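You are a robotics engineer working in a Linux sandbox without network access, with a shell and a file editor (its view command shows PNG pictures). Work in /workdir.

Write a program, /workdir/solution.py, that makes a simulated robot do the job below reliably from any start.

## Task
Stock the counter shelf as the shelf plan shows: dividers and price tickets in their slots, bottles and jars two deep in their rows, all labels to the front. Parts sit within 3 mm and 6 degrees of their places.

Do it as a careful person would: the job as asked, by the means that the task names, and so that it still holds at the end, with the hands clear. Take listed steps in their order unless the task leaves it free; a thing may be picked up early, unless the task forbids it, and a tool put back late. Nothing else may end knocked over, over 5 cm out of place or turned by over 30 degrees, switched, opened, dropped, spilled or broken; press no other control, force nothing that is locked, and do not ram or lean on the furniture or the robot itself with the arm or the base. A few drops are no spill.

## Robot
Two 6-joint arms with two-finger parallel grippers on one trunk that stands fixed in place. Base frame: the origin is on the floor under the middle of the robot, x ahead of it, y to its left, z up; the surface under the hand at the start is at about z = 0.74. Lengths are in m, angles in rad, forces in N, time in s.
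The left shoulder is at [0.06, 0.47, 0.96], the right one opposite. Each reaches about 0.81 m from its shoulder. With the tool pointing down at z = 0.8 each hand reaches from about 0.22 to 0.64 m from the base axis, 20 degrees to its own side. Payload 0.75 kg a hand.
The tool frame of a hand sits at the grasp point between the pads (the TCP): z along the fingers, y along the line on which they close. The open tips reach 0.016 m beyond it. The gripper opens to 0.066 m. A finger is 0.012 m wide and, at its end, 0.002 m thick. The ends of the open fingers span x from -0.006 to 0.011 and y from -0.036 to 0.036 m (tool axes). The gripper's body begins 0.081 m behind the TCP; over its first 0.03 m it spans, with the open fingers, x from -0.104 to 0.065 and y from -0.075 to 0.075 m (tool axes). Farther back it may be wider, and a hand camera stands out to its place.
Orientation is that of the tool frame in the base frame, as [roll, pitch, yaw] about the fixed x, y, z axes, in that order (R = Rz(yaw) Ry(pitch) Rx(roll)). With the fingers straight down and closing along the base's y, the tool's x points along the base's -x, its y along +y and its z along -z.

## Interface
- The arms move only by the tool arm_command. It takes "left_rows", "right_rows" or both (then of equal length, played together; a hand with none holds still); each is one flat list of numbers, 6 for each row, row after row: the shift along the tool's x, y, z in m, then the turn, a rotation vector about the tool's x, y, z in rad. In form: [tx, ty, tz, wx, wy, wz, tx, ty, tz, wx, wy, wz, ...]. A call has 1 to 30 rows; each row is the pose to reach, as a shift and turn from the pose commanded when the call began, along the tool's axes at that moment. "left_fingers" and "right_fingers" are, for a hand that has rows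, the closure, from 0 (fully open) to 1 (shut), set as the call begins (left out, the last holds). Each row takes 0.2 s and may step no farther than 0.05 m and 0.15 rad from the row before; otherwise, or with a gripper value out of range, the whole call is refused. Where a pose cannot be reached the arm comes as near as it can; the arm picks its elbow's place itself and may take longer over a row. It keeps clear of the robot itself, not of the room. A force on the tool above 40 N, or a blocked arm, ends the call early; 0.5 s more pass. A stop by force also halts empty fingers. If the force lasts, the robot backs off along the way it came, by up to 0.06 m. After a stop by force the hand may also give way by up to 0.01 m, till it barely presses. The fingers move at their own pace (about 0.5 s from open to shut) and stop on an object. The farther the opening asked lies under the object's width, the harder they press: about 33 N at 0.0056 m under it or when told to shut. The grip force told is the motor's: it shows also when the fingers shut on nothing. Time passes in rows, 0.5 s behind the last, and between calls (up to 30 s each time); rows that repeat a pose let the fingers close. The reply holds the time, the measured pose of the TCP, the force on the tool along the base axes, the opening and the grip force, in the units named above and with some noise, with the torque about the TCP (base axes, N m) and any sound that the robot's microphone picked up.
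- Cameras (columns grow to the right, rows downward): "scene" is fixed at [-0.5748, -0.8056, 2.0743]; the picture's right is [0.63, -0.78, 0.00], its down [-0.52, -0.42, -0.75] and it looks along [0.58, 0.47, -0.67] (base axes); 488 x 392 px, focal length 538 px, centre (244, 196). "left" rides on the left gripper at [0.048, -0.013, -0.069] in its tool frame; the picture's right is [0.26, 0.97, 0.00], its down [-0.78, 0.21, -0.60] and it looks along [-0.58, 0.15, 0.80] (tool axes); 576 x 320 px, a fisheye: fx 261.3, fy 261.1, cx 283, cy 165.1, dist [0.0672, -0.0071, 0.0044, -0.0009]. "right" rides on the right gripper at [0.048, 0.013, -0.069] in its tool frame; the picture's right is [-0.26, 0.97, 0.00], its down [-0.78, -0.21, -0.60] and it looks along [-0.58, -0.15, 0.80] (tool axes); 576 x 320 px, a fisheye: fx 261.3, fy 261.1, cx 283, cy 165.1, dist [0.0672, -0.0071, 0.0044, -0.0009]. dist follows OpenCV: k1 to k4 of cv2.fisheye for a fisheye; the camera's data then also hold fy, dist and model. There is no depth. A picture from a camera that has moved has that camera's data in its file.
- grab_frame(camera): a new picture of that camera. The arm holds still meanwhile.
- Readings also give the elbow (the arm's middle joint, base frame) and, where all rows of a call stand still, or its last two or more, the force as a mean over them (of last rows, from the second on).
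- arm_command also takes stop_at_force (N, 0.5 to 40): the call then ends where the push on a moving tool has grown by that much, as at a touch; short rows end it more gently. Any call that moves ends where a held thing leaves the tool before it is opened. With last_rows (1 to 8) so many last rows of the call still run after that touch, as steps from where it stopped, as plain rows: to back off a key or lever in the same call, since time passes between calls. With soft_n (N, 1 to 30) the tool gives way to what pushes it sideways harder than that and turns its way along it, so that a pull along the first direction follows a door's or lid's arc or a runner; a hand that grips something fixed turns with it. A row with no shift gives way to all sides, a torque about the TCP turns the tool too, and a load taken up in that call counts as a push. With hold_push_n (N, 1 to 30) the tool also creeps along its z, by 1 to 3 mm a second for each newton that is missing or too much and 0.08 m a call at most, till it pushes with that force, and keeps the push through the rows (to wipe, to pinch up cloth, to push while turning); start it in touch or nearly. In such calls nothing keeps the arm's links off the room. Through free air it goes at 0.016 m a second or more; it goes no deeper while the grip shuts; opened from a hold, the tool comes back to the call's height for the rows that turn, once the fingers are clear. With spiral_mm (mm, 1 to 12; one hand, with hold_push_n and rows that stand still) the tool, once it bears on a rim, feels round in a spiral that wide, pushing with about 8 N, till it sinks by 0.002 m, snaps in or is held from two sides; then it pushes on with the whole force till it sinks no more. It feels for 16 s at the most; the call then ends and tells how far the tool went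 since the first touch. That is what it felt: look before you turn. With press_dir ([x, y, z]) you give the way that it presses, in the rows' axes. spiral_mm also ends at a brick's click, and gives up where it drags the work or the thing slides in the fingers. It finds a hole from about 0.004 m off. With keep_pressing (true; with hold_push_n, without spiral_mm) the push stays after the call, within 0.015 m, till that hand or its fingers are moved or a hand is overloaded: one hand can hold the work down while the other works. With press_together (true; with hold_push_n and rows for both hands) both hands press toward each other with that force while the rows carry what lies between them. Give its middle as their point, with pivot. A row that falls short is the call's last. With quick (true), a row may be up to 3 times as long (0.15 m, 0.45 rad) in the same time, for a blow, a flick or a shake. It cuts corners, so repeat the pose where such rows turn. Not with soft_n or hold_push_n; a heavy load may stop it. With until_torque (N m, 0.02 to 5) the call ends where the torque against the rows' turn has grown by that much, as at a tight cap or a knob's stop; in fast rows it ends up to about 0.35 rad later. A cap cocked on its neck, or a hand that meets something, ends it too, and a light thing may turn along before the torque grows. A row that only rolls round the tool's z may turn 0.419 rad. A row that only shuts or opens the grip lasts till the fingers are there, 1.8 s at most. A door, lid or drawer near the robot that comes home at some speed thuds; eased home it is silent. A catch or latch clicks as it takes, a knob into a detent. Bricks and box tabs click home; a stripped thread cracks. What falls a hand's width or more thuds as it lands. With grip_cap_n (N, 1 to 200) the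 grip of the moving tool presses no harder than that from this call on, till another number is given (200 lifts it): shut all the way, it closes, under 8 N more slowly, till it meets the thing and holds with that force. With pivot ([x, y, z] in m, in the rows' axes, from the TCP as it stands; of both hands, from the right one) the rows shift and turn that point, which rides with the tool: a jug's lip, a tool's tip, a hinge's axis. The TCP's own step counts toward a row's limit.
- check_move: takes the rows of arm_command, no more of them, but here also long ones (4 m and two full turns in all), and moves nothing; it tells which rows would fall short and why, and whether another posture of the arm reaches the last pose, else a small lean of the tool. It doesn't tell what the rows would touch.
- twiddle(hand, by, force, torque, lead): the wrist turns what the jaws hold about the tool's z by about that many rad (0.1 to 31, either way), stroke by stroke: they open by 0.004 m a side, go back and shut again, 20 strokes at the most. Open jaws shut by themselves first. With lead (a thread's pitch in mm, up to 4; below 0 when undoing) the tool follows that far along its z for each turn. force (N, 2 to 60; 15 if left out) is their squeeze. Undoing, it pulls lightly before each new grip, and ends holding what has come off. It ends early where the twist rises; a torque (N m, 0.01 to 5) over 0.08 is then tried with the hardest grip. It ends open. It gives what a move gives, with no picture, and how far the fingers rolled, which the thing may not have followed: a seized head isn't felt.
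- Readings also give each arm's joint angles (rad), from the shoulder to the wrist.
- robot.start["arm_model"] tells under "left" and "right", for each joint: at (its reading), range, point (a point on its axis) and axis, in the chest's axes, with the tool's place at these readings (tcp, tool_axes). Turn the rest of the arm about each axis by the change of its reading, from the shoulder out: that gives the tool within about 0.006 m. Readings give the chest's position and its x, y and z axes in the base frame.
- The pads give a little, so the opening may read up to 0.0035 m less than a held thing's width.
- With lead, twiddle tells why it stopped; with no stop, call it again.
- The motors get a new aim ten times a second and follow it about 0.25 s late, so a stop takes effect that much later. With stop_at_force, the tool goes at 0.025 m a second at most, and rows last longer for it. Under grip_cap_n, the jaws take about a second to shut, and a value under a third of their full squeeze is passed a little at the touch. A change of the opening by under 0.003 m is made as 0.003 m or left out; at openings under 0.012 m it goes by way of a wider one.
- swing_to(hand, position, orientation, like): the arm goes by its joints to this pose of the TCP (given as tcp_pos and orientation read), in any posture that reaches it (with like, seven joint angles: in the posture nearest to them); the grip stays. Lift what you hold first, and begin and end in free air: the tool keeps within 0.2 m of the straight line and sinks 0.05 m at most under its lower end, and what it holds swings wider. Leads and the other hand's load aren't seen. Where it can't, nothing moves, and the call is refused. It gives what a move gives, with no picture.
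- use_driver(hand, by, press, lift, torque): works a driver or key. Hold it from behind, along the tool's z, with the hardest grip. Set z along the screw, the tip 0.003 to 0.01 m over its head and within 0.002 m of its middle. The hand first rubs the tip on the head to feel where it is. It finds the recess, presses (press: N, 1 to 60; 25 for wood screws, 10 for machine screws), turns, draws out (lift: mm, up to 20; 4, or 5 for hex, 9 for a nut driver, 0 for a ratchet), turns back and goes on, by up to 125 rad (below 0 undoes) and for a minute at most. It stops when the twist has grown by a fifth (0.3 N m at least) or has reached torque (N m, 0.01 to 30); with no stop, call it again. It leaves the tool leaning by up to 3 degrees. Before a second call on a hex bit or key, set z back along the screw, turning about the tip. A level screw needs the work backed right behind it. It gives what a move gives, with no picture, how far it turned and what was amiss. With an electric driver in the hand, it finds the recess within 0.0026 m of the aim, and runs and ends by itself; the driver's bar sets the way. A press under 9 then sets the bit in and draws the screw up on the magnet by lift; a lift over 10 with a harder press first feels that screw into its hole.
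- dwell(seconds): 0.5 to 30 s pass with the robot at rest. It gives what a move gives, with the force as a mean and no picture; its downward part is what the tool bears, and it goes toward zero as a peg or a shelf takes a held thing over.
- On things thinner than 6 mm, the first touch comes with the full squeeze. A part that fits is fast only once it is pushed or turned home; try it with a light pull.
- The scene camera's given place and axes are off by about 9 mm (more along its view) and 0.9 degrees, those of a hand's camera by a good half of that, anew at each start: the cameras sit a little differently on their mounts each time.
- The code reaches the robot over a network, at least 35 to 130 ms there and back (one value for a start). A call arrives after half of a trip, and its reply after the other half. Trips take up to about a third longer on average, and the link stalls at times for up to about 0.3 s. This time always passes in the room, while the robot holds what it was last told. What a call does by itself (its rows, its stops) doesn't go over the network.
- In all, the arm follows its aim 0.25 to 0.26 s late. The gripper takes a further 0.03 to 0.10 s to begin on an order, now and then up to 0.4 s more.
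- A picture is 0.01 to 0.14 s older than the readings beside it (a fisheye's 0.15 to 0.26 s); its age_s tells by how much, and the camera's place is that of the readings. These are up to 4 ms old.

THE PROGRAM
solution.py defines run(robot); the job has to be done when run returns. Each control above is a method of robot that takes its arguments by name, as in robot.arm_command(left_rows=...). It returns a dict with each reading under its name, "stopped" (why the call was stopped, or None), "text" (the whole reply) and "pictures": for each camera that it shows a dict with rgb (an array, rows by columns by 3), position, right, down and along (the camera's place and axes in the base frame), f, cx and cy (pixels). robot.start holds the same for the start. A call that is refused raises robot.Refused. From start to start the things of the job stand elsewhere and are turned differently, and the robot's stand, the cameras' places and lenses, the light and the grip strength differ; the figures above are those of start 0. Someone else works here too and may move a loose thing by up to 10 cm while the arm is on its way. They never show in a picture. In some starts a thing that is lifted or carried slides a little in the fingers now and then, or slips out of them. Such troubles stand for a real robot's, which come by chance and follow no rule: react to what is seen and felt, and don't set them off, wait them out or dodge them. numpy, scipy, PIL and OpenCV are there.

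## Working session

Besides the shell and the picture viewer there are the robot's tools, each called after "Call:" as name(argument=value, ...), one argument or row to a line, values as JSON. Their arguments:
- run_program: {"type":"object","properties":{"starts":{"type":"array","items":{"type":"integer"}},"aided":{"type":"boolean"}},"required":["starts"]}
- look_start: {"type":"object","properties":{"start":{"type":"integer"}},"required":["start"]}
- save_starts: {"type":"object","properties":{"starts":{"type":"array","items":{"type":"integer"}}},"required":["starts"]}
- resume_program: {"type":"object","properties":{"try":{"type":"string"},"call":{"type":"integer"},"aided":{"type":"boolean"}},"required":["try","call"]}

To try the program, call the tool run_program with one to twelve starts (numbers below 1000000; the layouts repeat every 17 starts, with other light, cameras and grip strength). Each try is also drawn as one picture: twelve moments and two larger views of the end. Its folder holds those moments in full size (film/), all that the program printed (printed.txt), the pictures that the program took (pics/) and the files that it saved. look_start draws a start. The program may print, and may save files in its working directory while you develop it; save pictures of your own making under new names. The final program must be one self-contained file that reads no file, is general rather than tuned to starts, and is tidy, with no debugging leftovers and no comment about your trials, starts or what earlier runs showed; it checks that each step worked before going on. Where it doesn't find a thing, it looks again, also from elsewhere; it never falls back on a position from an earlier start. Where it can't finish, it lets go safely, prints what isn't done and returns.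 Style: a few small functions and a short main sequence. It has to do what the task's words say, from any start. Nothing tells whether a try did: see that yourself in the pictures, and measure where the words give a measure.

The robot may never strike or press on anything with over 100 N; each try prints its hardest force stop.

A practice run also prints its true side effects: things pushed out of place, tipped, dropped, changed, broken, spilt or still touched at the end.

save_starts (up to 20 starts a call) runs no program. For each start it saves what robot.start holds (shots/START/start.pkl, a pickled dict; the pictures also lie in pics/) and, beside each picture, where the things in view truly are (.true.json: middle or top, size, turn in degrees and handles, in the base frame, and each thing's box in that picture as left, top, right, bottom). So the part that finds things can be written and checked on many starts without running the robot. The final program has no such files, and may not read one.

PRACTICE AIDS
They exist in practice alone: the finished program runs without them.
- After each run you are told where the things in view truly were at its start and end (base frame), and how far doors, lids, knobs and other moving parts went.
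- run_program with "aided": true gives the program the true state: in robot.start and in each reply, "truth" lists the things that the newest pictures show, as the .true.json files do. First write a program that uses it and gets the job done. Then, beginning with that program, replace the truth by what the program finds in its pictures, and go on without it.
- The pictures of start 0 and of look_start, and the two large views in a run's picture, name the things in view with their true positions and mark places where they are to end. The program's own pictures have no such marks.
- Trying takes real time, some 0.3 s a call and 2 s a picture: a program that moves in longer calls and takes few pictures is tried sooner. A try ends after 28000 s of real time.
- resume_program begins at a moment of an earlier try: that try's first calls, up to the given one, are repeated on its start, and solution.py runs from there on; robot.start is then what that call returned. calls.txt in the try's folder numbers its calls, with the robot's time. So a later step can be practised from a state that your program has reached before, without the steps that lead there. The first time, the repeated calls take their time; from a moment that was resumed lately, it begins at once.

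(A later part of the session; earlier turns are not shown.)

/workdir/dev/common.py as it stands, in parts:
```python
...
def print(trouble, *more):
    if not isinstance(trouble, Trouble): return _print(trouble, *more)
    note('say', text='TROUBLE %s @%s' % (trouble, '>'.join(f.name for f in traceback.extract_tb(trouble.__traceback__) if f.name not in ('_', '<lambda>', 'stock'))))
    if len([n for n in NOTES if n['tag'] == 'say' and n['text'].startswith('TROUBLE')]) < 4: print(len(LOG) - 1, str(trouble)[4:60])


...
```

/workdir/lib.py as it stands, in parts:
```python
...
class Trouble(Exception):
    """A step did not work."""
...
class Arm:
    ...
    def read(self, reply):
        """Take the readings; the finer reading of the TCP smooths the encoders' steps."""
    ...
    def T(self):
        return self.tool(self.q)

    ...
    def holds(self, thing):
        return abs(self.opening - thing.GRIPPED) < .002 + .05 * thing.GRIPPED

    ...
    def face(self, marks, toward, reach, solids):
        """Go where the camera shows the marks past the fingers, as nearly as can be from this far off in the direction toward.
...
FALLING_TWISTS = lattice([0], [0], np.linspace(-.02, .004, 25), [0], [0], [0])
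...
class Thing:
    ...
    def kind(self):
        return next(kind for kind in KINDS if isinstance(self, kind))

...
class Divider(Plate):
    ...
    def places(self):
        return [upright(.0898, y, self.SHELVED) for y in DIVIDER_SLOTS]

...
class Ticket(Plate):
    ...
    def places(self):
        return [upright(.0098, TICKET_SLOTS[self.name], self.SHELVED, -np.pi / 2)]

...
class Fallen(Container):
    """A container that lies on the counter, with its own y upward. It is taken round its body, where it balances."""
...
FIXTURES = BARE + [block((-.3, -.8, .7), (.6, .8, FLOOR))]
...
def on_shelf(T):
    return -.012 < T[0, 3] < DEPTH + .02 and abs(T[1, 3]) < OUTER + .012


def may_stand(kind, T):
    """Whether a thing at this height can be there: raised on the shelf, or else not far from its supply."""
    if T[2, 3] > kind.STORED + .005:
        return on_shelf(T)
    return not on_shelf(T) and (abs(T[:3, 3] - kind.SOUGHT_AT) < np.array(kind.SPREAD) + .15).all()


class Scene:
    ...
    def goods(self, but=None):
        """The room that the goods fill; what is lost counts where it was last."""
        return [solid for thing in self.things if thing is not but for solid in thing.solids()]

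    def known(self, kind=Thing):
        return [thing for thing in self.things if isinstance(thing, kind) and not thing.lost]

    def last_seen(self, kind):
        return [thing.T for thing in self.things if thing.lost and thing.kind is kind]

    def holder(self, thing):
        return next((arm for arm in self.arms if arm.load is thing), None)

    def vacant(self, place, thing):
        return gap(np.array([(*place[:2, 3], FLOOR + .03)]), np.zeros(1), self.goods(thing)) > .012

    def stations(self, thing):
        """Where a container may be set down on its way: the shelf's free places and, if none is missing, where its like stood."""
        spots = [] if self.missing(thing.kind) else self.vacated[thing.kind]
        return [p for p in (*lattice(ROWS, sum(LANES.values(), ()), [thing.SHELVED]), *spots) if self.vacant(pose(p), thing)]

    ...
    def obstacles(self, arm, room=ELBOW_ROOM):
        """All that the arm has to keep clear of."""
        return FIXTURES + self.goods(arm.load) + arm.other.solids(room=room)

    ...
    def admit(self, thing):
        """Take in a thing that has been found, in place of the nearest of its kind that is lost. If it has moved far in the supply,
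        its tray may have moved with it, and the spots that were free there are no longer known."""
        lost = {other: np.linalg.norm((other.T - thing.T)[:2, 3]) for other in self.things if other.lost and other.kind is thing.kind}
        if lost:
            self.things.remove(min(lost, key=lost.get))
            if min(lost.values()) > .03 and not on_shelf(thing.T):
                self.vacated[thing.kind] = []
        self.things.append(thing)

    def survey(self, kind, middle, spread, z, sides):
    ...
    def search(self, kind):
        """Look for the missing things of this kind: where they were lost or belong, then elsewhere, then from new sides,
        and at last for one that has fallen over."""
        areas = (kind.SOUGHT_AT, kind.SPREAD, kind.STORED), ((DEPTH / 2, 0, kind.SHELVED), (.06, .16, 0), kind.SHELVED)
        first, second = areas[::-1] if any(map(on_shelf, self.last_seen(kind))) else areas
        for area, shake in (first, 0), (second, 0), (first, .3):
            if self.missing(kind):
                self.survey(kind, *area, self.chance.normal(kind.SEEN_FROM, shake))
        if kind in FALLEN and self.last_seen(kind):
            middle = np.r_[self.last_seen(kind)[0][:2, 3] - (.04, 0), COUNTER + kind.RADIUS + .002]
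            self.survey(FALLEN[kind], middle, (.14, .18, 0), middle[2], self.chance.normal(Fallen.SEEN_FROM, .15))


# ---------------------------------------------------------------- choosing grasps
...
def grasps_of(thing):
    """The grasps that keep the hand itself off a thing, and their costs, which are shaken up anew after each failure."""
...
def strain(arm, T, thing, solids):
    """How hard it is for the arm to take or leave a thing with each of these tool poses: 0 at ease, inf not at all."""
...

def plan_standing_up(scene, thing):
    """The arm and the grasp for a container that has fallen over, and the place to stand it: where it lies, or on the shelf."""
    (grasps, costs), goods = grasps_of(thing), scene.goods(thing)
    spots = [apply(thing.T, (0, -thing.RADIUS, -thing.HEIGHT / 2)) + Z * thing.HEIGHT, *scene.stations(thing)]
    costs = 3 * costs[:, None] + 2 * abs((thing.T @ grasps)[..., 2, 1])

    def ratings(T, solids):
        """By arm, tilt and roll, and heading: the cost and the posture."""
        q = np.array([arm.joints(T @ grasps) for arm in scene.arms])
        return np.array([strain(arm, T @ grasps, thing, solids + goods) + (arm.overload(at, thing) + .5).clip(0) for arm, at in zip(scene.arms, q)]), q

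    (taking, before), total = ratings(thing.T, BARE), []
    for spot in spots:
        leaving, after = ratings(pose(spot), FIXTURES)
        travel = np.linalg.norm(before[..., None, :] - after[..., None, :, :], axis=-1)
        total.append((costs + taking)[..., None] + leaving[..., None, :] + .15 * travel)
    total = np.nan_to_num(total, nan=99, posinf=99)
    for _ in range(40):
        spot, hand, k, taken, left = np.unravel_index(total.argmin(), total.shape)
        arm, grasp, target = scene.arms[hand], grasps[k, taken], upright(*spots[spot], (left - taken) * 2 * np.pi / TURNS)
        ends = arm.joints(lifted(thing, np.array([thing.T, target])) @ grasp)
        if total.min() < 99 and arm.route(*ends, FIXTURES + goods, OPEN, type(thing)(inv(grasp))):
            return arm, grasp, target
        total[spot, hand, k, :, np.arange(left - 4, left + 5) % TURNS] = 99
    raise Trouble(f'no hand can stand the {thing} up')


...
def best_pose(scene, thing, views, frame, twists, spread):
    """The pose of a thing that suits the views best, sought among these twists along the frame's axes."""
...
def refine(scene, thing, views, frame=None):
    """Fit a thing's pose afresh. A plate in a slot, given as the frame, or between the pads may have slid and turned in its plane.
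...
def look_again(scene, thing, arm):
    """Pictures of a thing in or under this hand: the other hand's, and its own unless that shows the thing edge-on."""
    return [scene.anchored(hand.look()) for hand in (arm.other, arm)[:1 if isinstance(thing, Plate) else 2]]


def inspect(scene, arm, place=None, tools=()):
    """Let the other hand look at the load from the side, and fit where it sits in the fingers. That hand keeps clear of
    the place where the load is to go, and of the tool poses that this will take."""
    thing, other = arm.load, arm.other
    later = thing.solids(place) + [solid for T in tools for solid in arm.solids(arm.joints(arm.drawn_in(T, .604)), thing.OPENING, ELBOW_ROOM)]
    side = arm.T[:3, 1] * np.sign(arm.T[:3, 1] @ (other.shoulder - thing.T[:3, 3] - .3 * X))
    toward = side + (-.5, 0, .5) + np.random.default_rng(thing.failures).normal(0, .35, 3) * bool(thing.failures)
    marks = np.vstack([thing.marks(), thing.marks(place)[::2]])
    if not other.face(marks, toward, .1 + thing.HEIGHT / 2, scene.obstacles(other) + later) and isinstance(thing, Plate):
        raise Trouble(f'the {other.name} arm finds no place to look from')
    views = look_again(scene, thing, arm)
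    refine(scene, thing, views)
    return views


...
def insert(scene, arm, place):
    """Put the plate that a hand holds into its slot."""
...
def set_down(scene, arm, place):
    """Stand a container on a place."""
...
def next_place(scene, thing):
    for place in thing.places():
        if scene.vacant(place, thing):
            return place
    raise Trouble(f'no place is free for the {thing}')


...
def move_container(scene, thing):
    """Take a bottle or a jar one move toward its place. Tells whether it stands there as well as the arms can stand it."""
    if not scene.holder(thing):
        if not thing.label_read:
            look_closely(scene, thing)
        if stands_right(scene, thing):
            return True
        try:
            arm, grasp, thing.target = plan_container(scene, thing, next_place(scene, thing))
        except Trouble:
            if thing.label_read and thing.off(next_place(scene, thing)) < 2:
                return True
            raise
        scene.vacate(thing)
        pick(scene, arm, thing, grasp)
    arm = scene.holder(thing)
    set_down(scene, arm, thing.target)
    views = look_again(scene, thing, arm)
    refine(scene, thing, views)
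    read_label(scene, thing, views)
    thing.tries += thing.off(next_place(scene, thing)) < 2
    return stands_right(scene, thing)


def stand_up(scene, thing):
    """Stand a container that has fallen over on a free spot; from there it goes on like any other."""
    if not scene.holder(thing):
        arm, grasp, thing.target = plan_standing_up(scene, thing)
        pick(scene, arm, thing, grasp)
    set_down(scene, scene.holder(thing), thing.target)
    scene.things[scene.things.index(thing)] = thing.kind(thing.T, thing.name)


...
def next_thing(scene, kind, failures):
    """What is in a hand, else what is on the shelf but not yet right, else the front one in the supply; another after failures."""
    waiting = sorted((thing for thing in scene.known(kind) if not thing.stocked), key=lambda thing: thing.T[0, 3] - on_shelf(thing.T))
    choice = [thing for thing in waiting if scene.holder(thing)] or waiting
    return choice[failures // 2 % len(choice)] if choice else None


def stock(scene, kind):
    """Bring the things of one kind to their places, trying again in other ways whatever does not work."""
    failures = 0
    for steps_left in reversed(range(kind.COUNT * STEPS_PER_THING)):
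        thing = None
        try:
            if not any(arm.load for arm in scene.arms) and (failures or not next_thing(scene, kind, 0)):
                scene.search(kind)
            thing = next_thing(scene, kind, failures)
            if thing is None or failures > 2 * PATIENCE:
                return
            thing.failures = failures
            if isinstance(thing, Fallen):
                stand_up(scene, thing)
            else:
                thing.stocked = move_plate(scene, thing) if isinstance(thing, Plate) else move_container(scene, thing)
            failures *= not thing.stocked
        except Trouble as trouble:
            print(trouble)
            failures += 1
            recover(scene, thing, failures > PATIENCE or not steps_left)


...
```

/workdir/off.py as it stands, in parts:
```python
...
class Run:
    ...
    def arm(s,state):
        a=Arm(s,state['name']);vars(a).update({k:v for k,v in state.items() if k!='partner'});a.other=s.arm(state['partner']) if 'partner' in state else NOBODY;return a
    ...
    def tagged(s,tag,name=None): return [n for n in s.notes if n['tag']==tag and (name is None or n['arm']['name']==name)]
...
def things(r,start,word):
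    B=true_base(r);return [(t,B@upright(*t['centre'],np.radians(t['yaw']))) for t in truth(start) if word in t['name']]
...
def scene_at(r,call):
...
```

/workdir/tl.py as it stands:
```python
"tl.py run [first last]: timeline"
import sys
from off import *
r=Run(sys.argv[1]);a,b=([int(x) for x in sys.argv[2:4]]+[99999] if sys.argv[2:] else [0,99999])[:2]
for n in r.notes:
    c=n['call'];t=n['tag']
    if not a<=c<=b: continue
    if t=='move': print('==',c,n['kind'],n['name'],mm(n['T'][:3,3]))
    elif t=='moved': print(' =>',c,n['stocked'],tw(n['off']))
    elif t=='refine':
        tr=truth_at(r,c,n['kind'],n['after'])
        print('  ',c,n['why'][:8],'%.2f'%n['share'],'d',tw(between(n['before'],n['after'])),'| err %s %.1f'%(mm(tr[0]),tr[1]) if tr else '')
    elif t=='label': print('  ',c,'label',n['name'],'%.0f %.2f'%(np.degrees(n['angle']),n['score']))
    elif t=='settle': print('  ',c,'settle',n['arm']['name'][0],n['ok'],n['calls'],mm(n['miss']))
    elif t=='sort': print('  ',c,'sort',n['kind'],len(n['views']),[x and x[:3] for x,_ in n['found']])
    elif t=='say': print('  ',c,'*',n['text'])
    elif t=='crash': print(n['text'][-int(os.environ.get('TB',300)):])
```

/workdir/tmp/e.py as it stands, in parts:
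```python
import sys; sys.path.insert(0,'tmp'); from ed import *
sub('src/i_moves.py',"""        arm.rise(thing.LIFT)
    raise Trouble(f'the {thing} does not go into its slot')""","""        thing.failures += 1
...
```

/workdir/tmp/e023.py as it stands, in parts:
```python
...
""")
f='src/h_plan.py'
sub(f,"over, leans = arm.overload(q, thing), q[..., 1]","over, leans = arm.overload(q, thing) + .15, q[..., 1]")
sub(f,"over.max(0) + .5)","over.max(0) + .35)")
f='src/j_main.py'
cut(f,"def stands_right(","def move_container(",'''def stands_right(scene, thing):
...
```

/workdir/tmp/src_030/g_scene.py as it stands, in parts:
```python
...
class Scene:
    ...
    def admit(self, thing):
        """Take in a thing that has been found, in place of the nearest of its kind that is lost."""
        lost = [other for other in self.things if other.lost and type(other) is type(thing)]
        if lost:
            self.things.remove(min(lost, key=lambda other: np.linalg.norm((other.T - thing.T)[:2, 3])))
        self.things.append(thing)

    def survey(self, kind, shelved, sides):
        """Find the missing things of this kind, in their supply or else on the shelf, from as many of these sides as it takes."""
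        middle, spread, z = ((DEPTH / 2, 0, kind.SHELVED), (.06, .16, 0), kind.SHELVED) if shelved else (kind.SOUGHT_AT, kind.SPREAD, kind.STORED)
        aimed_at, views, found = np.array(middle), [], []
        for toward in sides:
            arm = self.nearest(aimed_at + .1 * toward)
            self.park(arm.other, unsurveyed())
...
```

```bash
cd /workdir && python3 tl.py 036_start266 790 900 | grep -v settle | cut -c1-170 | head -70
```

```text
   790 sort Bottle 4 []
   792 sort Bottle 5 []
   794 sort FallenBottle 1 []
   796 sort FallenBottle 2 []
   798 sort FallenBottle 3 []
   801 sort FallenBottle 4 []
   803 sort FallenBottle 5 []
== 803 Jar tandoori -55.7 -378.3 833.7
   806 look_clo 0.72 d 1.0 -1.0 0.0/0.0 0.0 0.0 | err 1.3 -1.3 1.7 91.0
   806 label tandoori -90 0.91
   806 * pick r tilt 70 heading 50 cam under
   810 take 0.41 d 0.0 0.0 0.0/-0.0 -0.0 0.0 | err 1.3 -1.3 1.7 0.9
 => 810 False 379.3 -109.7 -24.3/-0.0 0.0 -0.1
   810 * TROUBLE the tandoori jar is not seen where it should be @move_container>pick>take>refine>best_pose
   813 sort Jar 1 ['tan', 'che', 'her', 'tan', 'her', 'che']
   815 sort Jar 2 ['tan', 'tan', 'her', 'che', 'che', 'her']
   817 sort Jar 3 ['tan', 'her', 'her', 'che', 'tan', 'che']
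== 817 Jar tandoori -55.4 -378.5 833.5
   819 look_clo 0.71 d 1.0 -0.8 0.1/0.0 0.0 -0.0 | err 1.5 -1.3 1.6 91.0
   819 label tandoori -90 0.91
   819 * pick r tilt 70 heading 50 cam under
   823 take 0.45 d 0.0 0.0 -0.0/-0.0 0.0 -0.0 | err 1.5 -1.3 1.6 0.9
 => 823 False 379.3 -109.5 -24.4/-0.0 0.0 -0.1
   823 * TROUBLE the tandoori jar is not seen where it should be @move_container>pick>take>refine>best_pose
   826 sort Jar 1 ['tan', 'her', 'che', 'che', 'che', 'tan']
   828 sort Jar 2 ['tan', 'tan', 'her', 'che', 'che', 'her']
   830 sort Jar 3 ['tan', 'che', 'her', 'her', 'tan', 'che']
== 830 Jar herb -32.3 -297.7 833.7
   832 look_clo 0.81 d 0.1 -1.1 -0.6/0.0 0.0 -0.0 | err 0.8 -1.8 1.1 136.0
   832 label herb -135 0.93
   832 * pick r tilt 50 heading -20 cam over
   835 take 0.83 d 0.1 -0.7 -0.3/0.0 0.0 -0.0 | err 0.3 -1.4 0.8 0.9
   845 inspect 0.74 d 0.4 0.5 0.5/0.0 0.0 -0.0 | err -0.0 -0.5 0.9 0.4
   845 label herb -1 0.94
   855 move_con 0.80 d 1.0 -0.4 0.3/0.0 0.0 -0.0 | err -0.3 -1.6 0.3 1.0
   855 label herb -1 0.72
 => 855 True 0.6 -0.3 0.3/0.0 0.0 -0.3
== 855 Jar tandoori -55.5 -378.3 833.9
   859 look_clo 0.73 d 0.8 -1.0 -0.1/0.0 0.0 -0.0 | err 1.2 -1.3 1.7 91.0
   859 label tandoori -90 0.91
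 => 859 False 379.3 -109.8 -24.3/-0.0 0.0 -0.1
   859 * TROUBLE no hand can bring the tandoori jar to its place @move_container>plan_container
   862 sort Jar 1 ['her', 'tan', 'tan', 'che', 'che']
   864 sort Jar 2 ['tan', 'che', 'che', 'tan', 'her']
   866 sort Jar 3 ['che', 'che', 'tan', 'her', 'tan']
== 866 Jar tandoori -55.3 -378.5 833.9
   868 look_clo 0.77 d 0.8 -1.0 -0.2/0.0 0.0 0.0 | err 1.4 -1.5 1.7 91.0
   868 label tandoori -90 0.92
 => 868 False 379.5 -109.6 -24.3/-0.0 0.0 -0.1
   868 * TROUBLE no hand can bring the tandoori jar to its place @move_container>plan_container
   871 sort Jar 1 ['tan', 'tan', 'her', 'che', 'che']
   873 sort Jar 2 ['che', 'tan', 'her', 'tan', 'che']
   875 sort Jar 3 ['tan', 'her', 'che', 'che', 'tan']
== 875 Jar herb 26.5 -402.0 833.6
   877 look_clo 0.88 d 0.4 -0.1 1.0/-0.0 0.0 -0.0 | err 1.9 -0.1 2.6 101.0
   877 label herb -101 0.90
   877 * pick r tilt 50 heading -6 cam over
   881 take 0.81 d 0.1 -0.1 -0.4/0.0 0.0 -0.0 | err 1.7 -0.2 2.3 -0.1
   891 inspect 0.69 d -0.6 0.3 -0.7/0.0 0.0 -0.0 | err -0.4 0.6 0.5 0.5
   891 label herb 2 0.89
```

```bash
cd /workdir && python3 tl.py 036_start265 405 700 | grep -v "settle\|label" | cut -c1-150 | head -90
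```

```text
   409 look_clo 0.91 d -1.0 0.7 0.6/0.0 -0.0 -0.0 | err -0.7 0.2 2.0 58.0
   409 * pick l tilt 70 heading -27 cam over
   413 take 1.00 d 0.4 0.6 0.4/0.0 0.0 0.0 | err 0.1 0.2 2.4 1.0
 => 418 False -71.1 13.6 90.8/0.4 -0.7 -31.8
   418 * TROUBLE the left arm has stopped: stopped in row 16 (left hand): the held thing left the tool; the commanded pose is now the measured one @mo
   426 sort Bottle 1 ['cor', 'cor', 'cor']
   428 sort Bottle 2 ['cor', 'cor', 'cor']
   431 sort Bottle 3 ['cor', 'cor', 'cor']
== 431 Bottle coriander 85.4 243.4 937.9
   433 look_clo 0.87 d -0.8 0.4 -0.4/-0.0 -0.0 -0.0 | err -1.3 -0.2 1.6 117.0
   433 * pick l tilt 80 heading -62 cam under
   436 take 0.96 d -1.9 -1.0 0.1/-0.0 0.0 -0.0 | err -1.4 1.9 1.6 -0.0
   444 inspect 0.65 d 0.6 0.8 -0.8/0.0 -0.0 0.0 | err -1.3 1.5 0.7 -0.1
   453 move_con 0.74 d 1.5 -0.4 0.3/-0.0 -0.0 0.0 | err -1.1 0.1 0.3 0.9
 => 453 True 1.8 -0.1 0.3/-0.0 -0.0 -0.4
== 453 Bottle coriander 290.5 272.5 941.2
   457 look_clo 0.87 d -0.9 0.8 0.8/-0.0 -0.0 -0.0 | err -0.4 0.4 2.0 73.0
   457 * pick l tilt 80 heading -22 cam under
   460 take 0.86 d -1.5 -1.9 -0.1/-0.0 0.0 -0.0 | err -2.7 1.2 1.9 1.0
   471 inspect 0.61 d 0.0 1.0 -5.4/0.0 -0.0 0.0 | err -0.3 2.2 -2.2 1.6
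   480 move_con 0.48 d 2.3 0.1 0.1/-0.0 -0.0 0.0 | err -1.0 0.4 2.1 0.1
 => 480 False -190.4 91.0 -23.9/-0.0 0.0 -22.2
== 480 Bottle coriander 216.0 350.4 942.1
   480 * pick l tilt 80 heading -2 cam under
   486 take 0.96 d 0.5 -1.3 -0.7/0.0 0.0 0.0 | err -2.4 0.5 1.4 -0.2
   493 * TOPPLE coriander bottle 122.4 416.6 785.0 -96.6 25.7 0.0
 => 495 False -276.8 -3.8 1.1/16.3 -15.5 54.2
   495 * TROUBLE the test has laid it over @move_container
   499 sort Bottle 1 ['cor']
   501 sort Bottle 2 ['cor']
   503 sort Bottle 3 ['cor']
   505 sort Bottle 4 ['cor']
   508 sort Bottle 5 ['cor']
   511 sort Bottle 1 []
   514 sort Bottle 2 []
   517 sort Bottle 3 []
   521 sort Bottle 4 []
   524 sort Bottle 5 []
   526 sort Bottle 1 []
   529 sort Bottle 2 []
   532 sort Bottle 3 []
   535 sort Bottle 4 []
   537 sort Bottle 5 []
   539 sort FallenBottle 1 ['cor']
   541 sort FallenBottle 2 ['cor']
   543 sort FallenBottle 3 ['cor']
   543 * stand_up coriander bottle -88.8 484.5 764.7 axis -94.5 32.5 -1.6
   543 * pick l tilt 21 heading -19 cam over
   546 take 0.86 d -0.4 -0.1 0.3/0.0 -0.2 0.0 
   557 inspect 0.73 d 0.0 0.7 0.2/-0.5 -0.0 -0.0 
   564 * stood 4.1 452.5 938.8
== 564 Bottle coriander 4.1 452.5 938.8
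   568 look_clo 0.86 d 0.3 -0.6 -0.8/-0.0 0.0 -0.0 | err -0.4 0.8 2.0 -2.0
   568 * pick l tilt 50 heading -79 cam under
   571 take 0.97 d -1.5 -0.0 0.2/0.0 -0.0 0.0 | err 0.7 1.8 2.3 -0.0
   581 inspect 0.87 d -0.0 1.5 0.1/-0.0 0.0 0.0 | err -0.4 0.6 0.7 -0.2
   592 move_con 0.87 d 0.4 -1.1 0.2/0.0 0.0 -0.0 | err -0.5 -0.4 0.2 -1.1
 => 592 True 0.5 -0.5 0.2/0.0 0.0 -0.1
== 592 Bottle coriander 294.4 348.1 941.7
   596 look_clo 0.93 d -0.8 0.5 0.6/0.0 -0.0 0.0 | err -0.3 -0.4 2.3 143.0
   596 * pick l tilt 80 heading -18 cam under
   599 take 0.96 d 0.8 -1.8 -0.5/0.0 0.0 0.0 | err -2.1 0.6 1.8 -0.0
   607 inspect 0.40 d 0.0 0.0 0.0/0.0 -0.0 -0.0 | err -3.1 0.8 2.2 0.1
 => 607 False -189.0 169.5 44.2/0.3 0.0 -64.9
   607 * TROUBLE the coriander bottle is not seen where it should be @move_container>set_down>inspect>refine>best_pose
== 608 Bottle coriander 294.6 348.9 1017.7
   611 inspect 0.40 d -0.0 0.0 0.0/0.0 -0.0 -0.0 | err -2.1 1.7 2.7 -0.1
 => 611 False -189.1 168.6 37.7/-0.6 0.1 -65.1
   611 * TROUBLE the coriander bottle is not seen where it should be @move_container>set_down>inspect>refine>best_pose
== 612 Bottle coriander 294.7 348.4 1028.5
   615 inspect 0.40 d 0.0 -0.0 0.0/-0.0 0.0 0.0 | err -2.6 1.3 2.6 0.1
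 => 615 False -188.3 169.4 40.6/-0.0 0.0 -64.9
   615 * TROUBLE the coriander bottle is not seen where it should be @move_container>set_down>inspect>refine>best_pose
== 616 Bottle coriander 294.7 348.8 1022.8
   619 inspect 0.40 d 0.0 0.0 0.0/-0.0 0.0 -0.0 | err -3.1 1.0 2.6 -0.2
 => 619 False -189.2 169.2 41.6/-0.1 -0.2 -65.2
   619 * TROUBLE the coriander bottle is not seen where it should be @move_container>set_down>inspect>refine>best_pose
   640 sort Bottle 1 ['cor']
   642 sort Bottle 2 ['cor']
   645 sort Bottle 3 ['cor']
== 645 Bottle coriander 296.7 344.8 941.7
   647 look_clo 0.92 d -0.4 0.6 0.6/0.0 -0.0 0.0 | err 0.3 -0.6 2.4 155.0
   647 * pick l tilt 70 heading -0 cam over
   650 take 0.87 d 0.2 -0.0 -0.3/0.0 0.0 -0.0 | err 0.1 -0.6 2.1 -0.0
   660 inspect 0.85 d -0.1 0.1 0.2/0.0 0.0 0.0 | err -0.2 0.6 2.2 -0.4
   672 move_con 1.00 d 1.0 0.7 -0.4/0.0 0.0 -0.0 | err -0.3 0.2 1.9 0.6
 => 672 False -184.2 170.7 -24.1/0.0 0.0 -54.7
== 672 Bottle coriander 295.7 344.2 941.9
   672 * pick l tilt 70 heading 0 cam over
   675 take 0.94 d -0.2 0.0 0.0/0.0 0.0 0.0 | err -0.2 0.3 1.9 0.3
```

```bash
cd /workdir && export OMP_NUM_THREADS=1 OPENBLAS_NUM_THREADS=1 && cp -r src tmp/src_036 && cat > tmp/p1.py <<'E'
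import sys; sys.path.insert(0,'tmp'); from ed import *
sub('src/g_scene.py','''        """Take in a thing that has been found, in place of the nearest of its kind that is lost. If it has moved far in the supply,
        its tray may have moved with it, and the spots that were free there are no longer known."""
        lost = {other: np.linalg.norm((other.T - thing.T)[:2, 3]) for other in self.things if other.lost and other.kind is thing.kind}
        if lost:
            self.things.remove(min(lost, key=lost.get))
            if min(lost.values()) > .03 and not on_shelf(thing.T):
                self.vacated[thing.kind] = []
        self.things.append(thing)
''','''        """Take in a thing that has been found, in place of the nearest of its kind that is lost."""
        lost = [other for other in self.things if other.lost and other.kind is thing.kind]
        if lost:
            self.things.remove(min(lost, key=lambda other: apart(other.T, thing.T)))
        self.things.append(thing)

    def check_tray(self, kind, before):
        """If nothing in the supply stands where it did before, the tray may have moved, and its free spots are no longer known."""
        shifts = [min(apart(thing.T, T) for T in before) for thing in self.known(kind) if before and not on_shelf(thing.T)]
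        if shifts and min(shifts) > .01 and max(shifts) > .03:
            self.vacated[kind] = []
''')
sub('src/g_scene.py','''def may_stand(kind, T):''','''def apart(A, B):
    return np.linalg.norm((A - B)[:2, 3])


def may_stand(kind, T):''')
sub('src/g_scene.py','''        areas = (kind.SOUGHT_AT, kind.SPREAD, kind.STORED)''','''        before = [thing.T for thing in self.things if thing.kind is kind]
        areas = (kind.SOUGHT_AT, kind.SPREAD, kind.STORED)''')
sub('src/g_scene.py','''self.chance.normal(Fallen.SEEN_FROM, .15))
''','''self.chance.normal(Fallen.SEEN_FROM, .15))
        self.check_tray(kind, before)
''')
sub('src/g_scene.py','''    def stations(self, thing):''','''    def free_places(self, thing):
        return [place for place in thing.places() if self.vacant(place, thing)]

    def stations(self, thing):''')
sub('src/j_main.py','''    for place in thing.places():
        if scene.vacant(place, thing):
            return place
    raise''','''    for place in scene.free_places(thing):
        return place
    raise''')
sub('src/h_plan.py','''def plan_standing_up(scene, thing):''','''def shuts_out(scene, thing, other):
    """Whether a container in its next place would leave the hands no room to bring another one to its own."""
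    if thing.name == other.name or not (scene.free_places(thing) and scene.free_places(other)):
        return False
    tools, solids = scene.free_places(other)[0] @ grasps_of(other)[0], FIXTURES + scene.goods(other)

    def room(solids):
        return any(strain(arm, tools, other, solids).min() < np.inf for arm in scene.arms)

    return not room(solids + thing.solids(scene.free_places(thing)[0])) and room(solids)


def plan_standing_up(scene, thing):''')
sub('src/j_main.py','''    """What is in a hand, else what is on the shelf but not yet right, else the front one in the supply; another after failures."""
    waiting = sorted((thing for thing in scene.known(kind) if not thing.stocked), key=lambda thing: thing.T[0, 3] - on_shelf(thing.T))
    choice = [thing for thing in waiting if scene.holder(thing)] or waiting
''','''    """What is in a hand, else what is on the shelf but not yet right, else the front one in the supply; another after failures.
    A jar that would stand in the way of another waits."""
    waiting = sorted(scene.unstocked(kind), key=lambda thing: thing.T[0, 3] - on_shelf(thing.T))
    choice = ([thing for thing in waiting if scene.holder(thing)]
              or [thing for thing in waiting if kind is not Jar or not any(shuts_out(scene, thing, other) for other in waiting)] or waiting)
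''')
sub('src/j_main.py','(failures or not next_thing(scene, kind, 0))','(failures or not scene.unstocked(kind))')
sub('src/g_scene.py','''    def last_seen(self, kind):''','''    def unstocked(self, kind):
        return [thing for thing in self.known(kind) if not thing.stocked]

    def last_seen(self, kind):''')
sub('src/i_moves.py','''    if not other.face(marks, toward, .1 + thing.HEIGHT / 2, scene.obstacles(other) + later) and isinstance(thing, Plate):
        raise Trouble(f'the {other.name} arm finds no place to look from')
    views = look_again(scene, thing, arm)
    refine(scene, thing, views)
    return views
''','''    faces = other.face(marks, toward, .1 + thing.HEIGHT / 2, scene.obstacles(other) + later)
    if not faces and isinstance(thing, Plate):
        raise Trouble(f'the {other.name} arm finds no place to look from')
    views = look_again(scene, thing, arm)
    try:
        refine(scene, thing, views)
    except Trouble:
        if faces or not arm.holds(thing):
            raise
    return views
''')
sub('src/j_main.py','''    set_down(scene, scene.holder(thing), thing.target)
    scene.things[scene.things.index(thing)] = thing.kind(thing.T, thing.name)
''','''    arm = scene.holder(thing)
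    set_down(scene, arm, thing.target)
    scene.things[scene.things.index(thing)] = standing = thing.kind(thing.T, thing.name)
    standing.T = best_pose(scene, standing, look_again(scene, standing, arm), thing.T, -FALLING_TWISTS, standing.HELD)
''')
E
python3 tmp/p1.py && python3 build.py && cat > tmp/h2.py <<'E'
import sys,time; sys.path.insert(0,'.')
from off import *
import lib
for d in ['036_start266','033_start214','033_start215','033_start228','033_start225']:
    r=Run(d)
    for m in [m for m in r.tagged('move') if m['kind']=='Jar'][:9]:
        sc=scene_at(r,m['call'])
        sc.things=[t for t in sc.things if t.T[1,3]<.5]
        for t in sc.things: t.stocked=min(map(t.off,t.places()))<1.5
        W=sc.unstocked(Jar);t0=time.process_time()
        print(d[4:],m['call'],m['name'][:3],[(t.name[:3],[o.name[:3] for o in W if shuts_out(sc,t,o)]) for t in W if any(shuts_out(sc,t,o) for o in W)],len(W),'%.1f'%(time.process_time()-t0))
E
time python3 tmp/h2.py
```

```text
start266 803 tan [('her', ['tan', 'tan']), ('her', ['tan', 'tan'])] 6 0.6
start266 817 tan [('her', ['tan', 'tan']), ('her', ['tan', 'tan'])] 6 0.6
start266 830 her [('her', ['tan', 'tan']), ('her', ['tan', 'tan'])] 6 0.6
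start266 855 tan [] 5 0.4
start266 866 tan [] 5 0.4
start266 875 her [] 5 0.4
start266 903 tan [] 4 0.2
start266 913 tan [] 4 0.2
start266 922 che [] 4 0.2
start214 647 tan [('her', ['tan', 'tan']), ('her', ['tan', 'tan'])] 6 0.6
start214 672 tan [] 5 0.3
start214 672 her [] 5 0.3
start214 695 her [] 4 0.2
start214 722 her [] 3 0.1
start214 746 che [] 3 0.1
start214 775 che [] 2 0.1
start214 800 tan [] 1 0.0
start214 866 tan [] 0 0.0
start215 580 tan [('her', ['tan', 'tan']), ('her', ['tan', 'tan'])] 6 0.6
start215 609 her [] 5 0.3
start215 636 her [] 4 0.2
start215 662 che [] 3 0.1
start215 691 che [] 2 0.1
start215 717 tan [] 1 0.0
start228 548 tan [] 6 0.8
start228 579 her [] 5 0.5
start228 606 her [] 4 0.3
start228 630 her [] 3 0.1
start228 653 che [] 3 0.1
start228 679 che [] 2 0.1
start228 705 tan [] 1 0.0
start225 537 tan [] 6 0.9
start225 564 her [] 5 0.7
start225 590 her [] 4 0.7
start225 616 che [] 3 0.2
start225 642 che [] 2 0.1
start225 667 che [] 1 0.0
start225 688 tan [] 1 0.0
real	0m14.516s
user	0m14.006s
sys	0m0.196s
```

```bash
cd /workdir && python3 - <<'E'
import sys; sys.path.insert(0,'tmp'); from ed import *
sub('src/j_main.py','''    for place in scene.free_places(thing):
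        return place
    raise Trouble(f'no place is free for the {thing}')
''','''    free = scene.free_places(thing)
    if not free:
        raise Trouble(f'no place is free for the {thing}')
    return free[0]
''')
E
python3 build.py dev/rec.py dev/common.py dev/topple.py dev/full.py && python3 -c "import ast;ast.parse(open('solution.py').read())" && python3 -m pyflakes lib.py 2>&1 | head
```

```text
python3.13: No module named pyflakes
```

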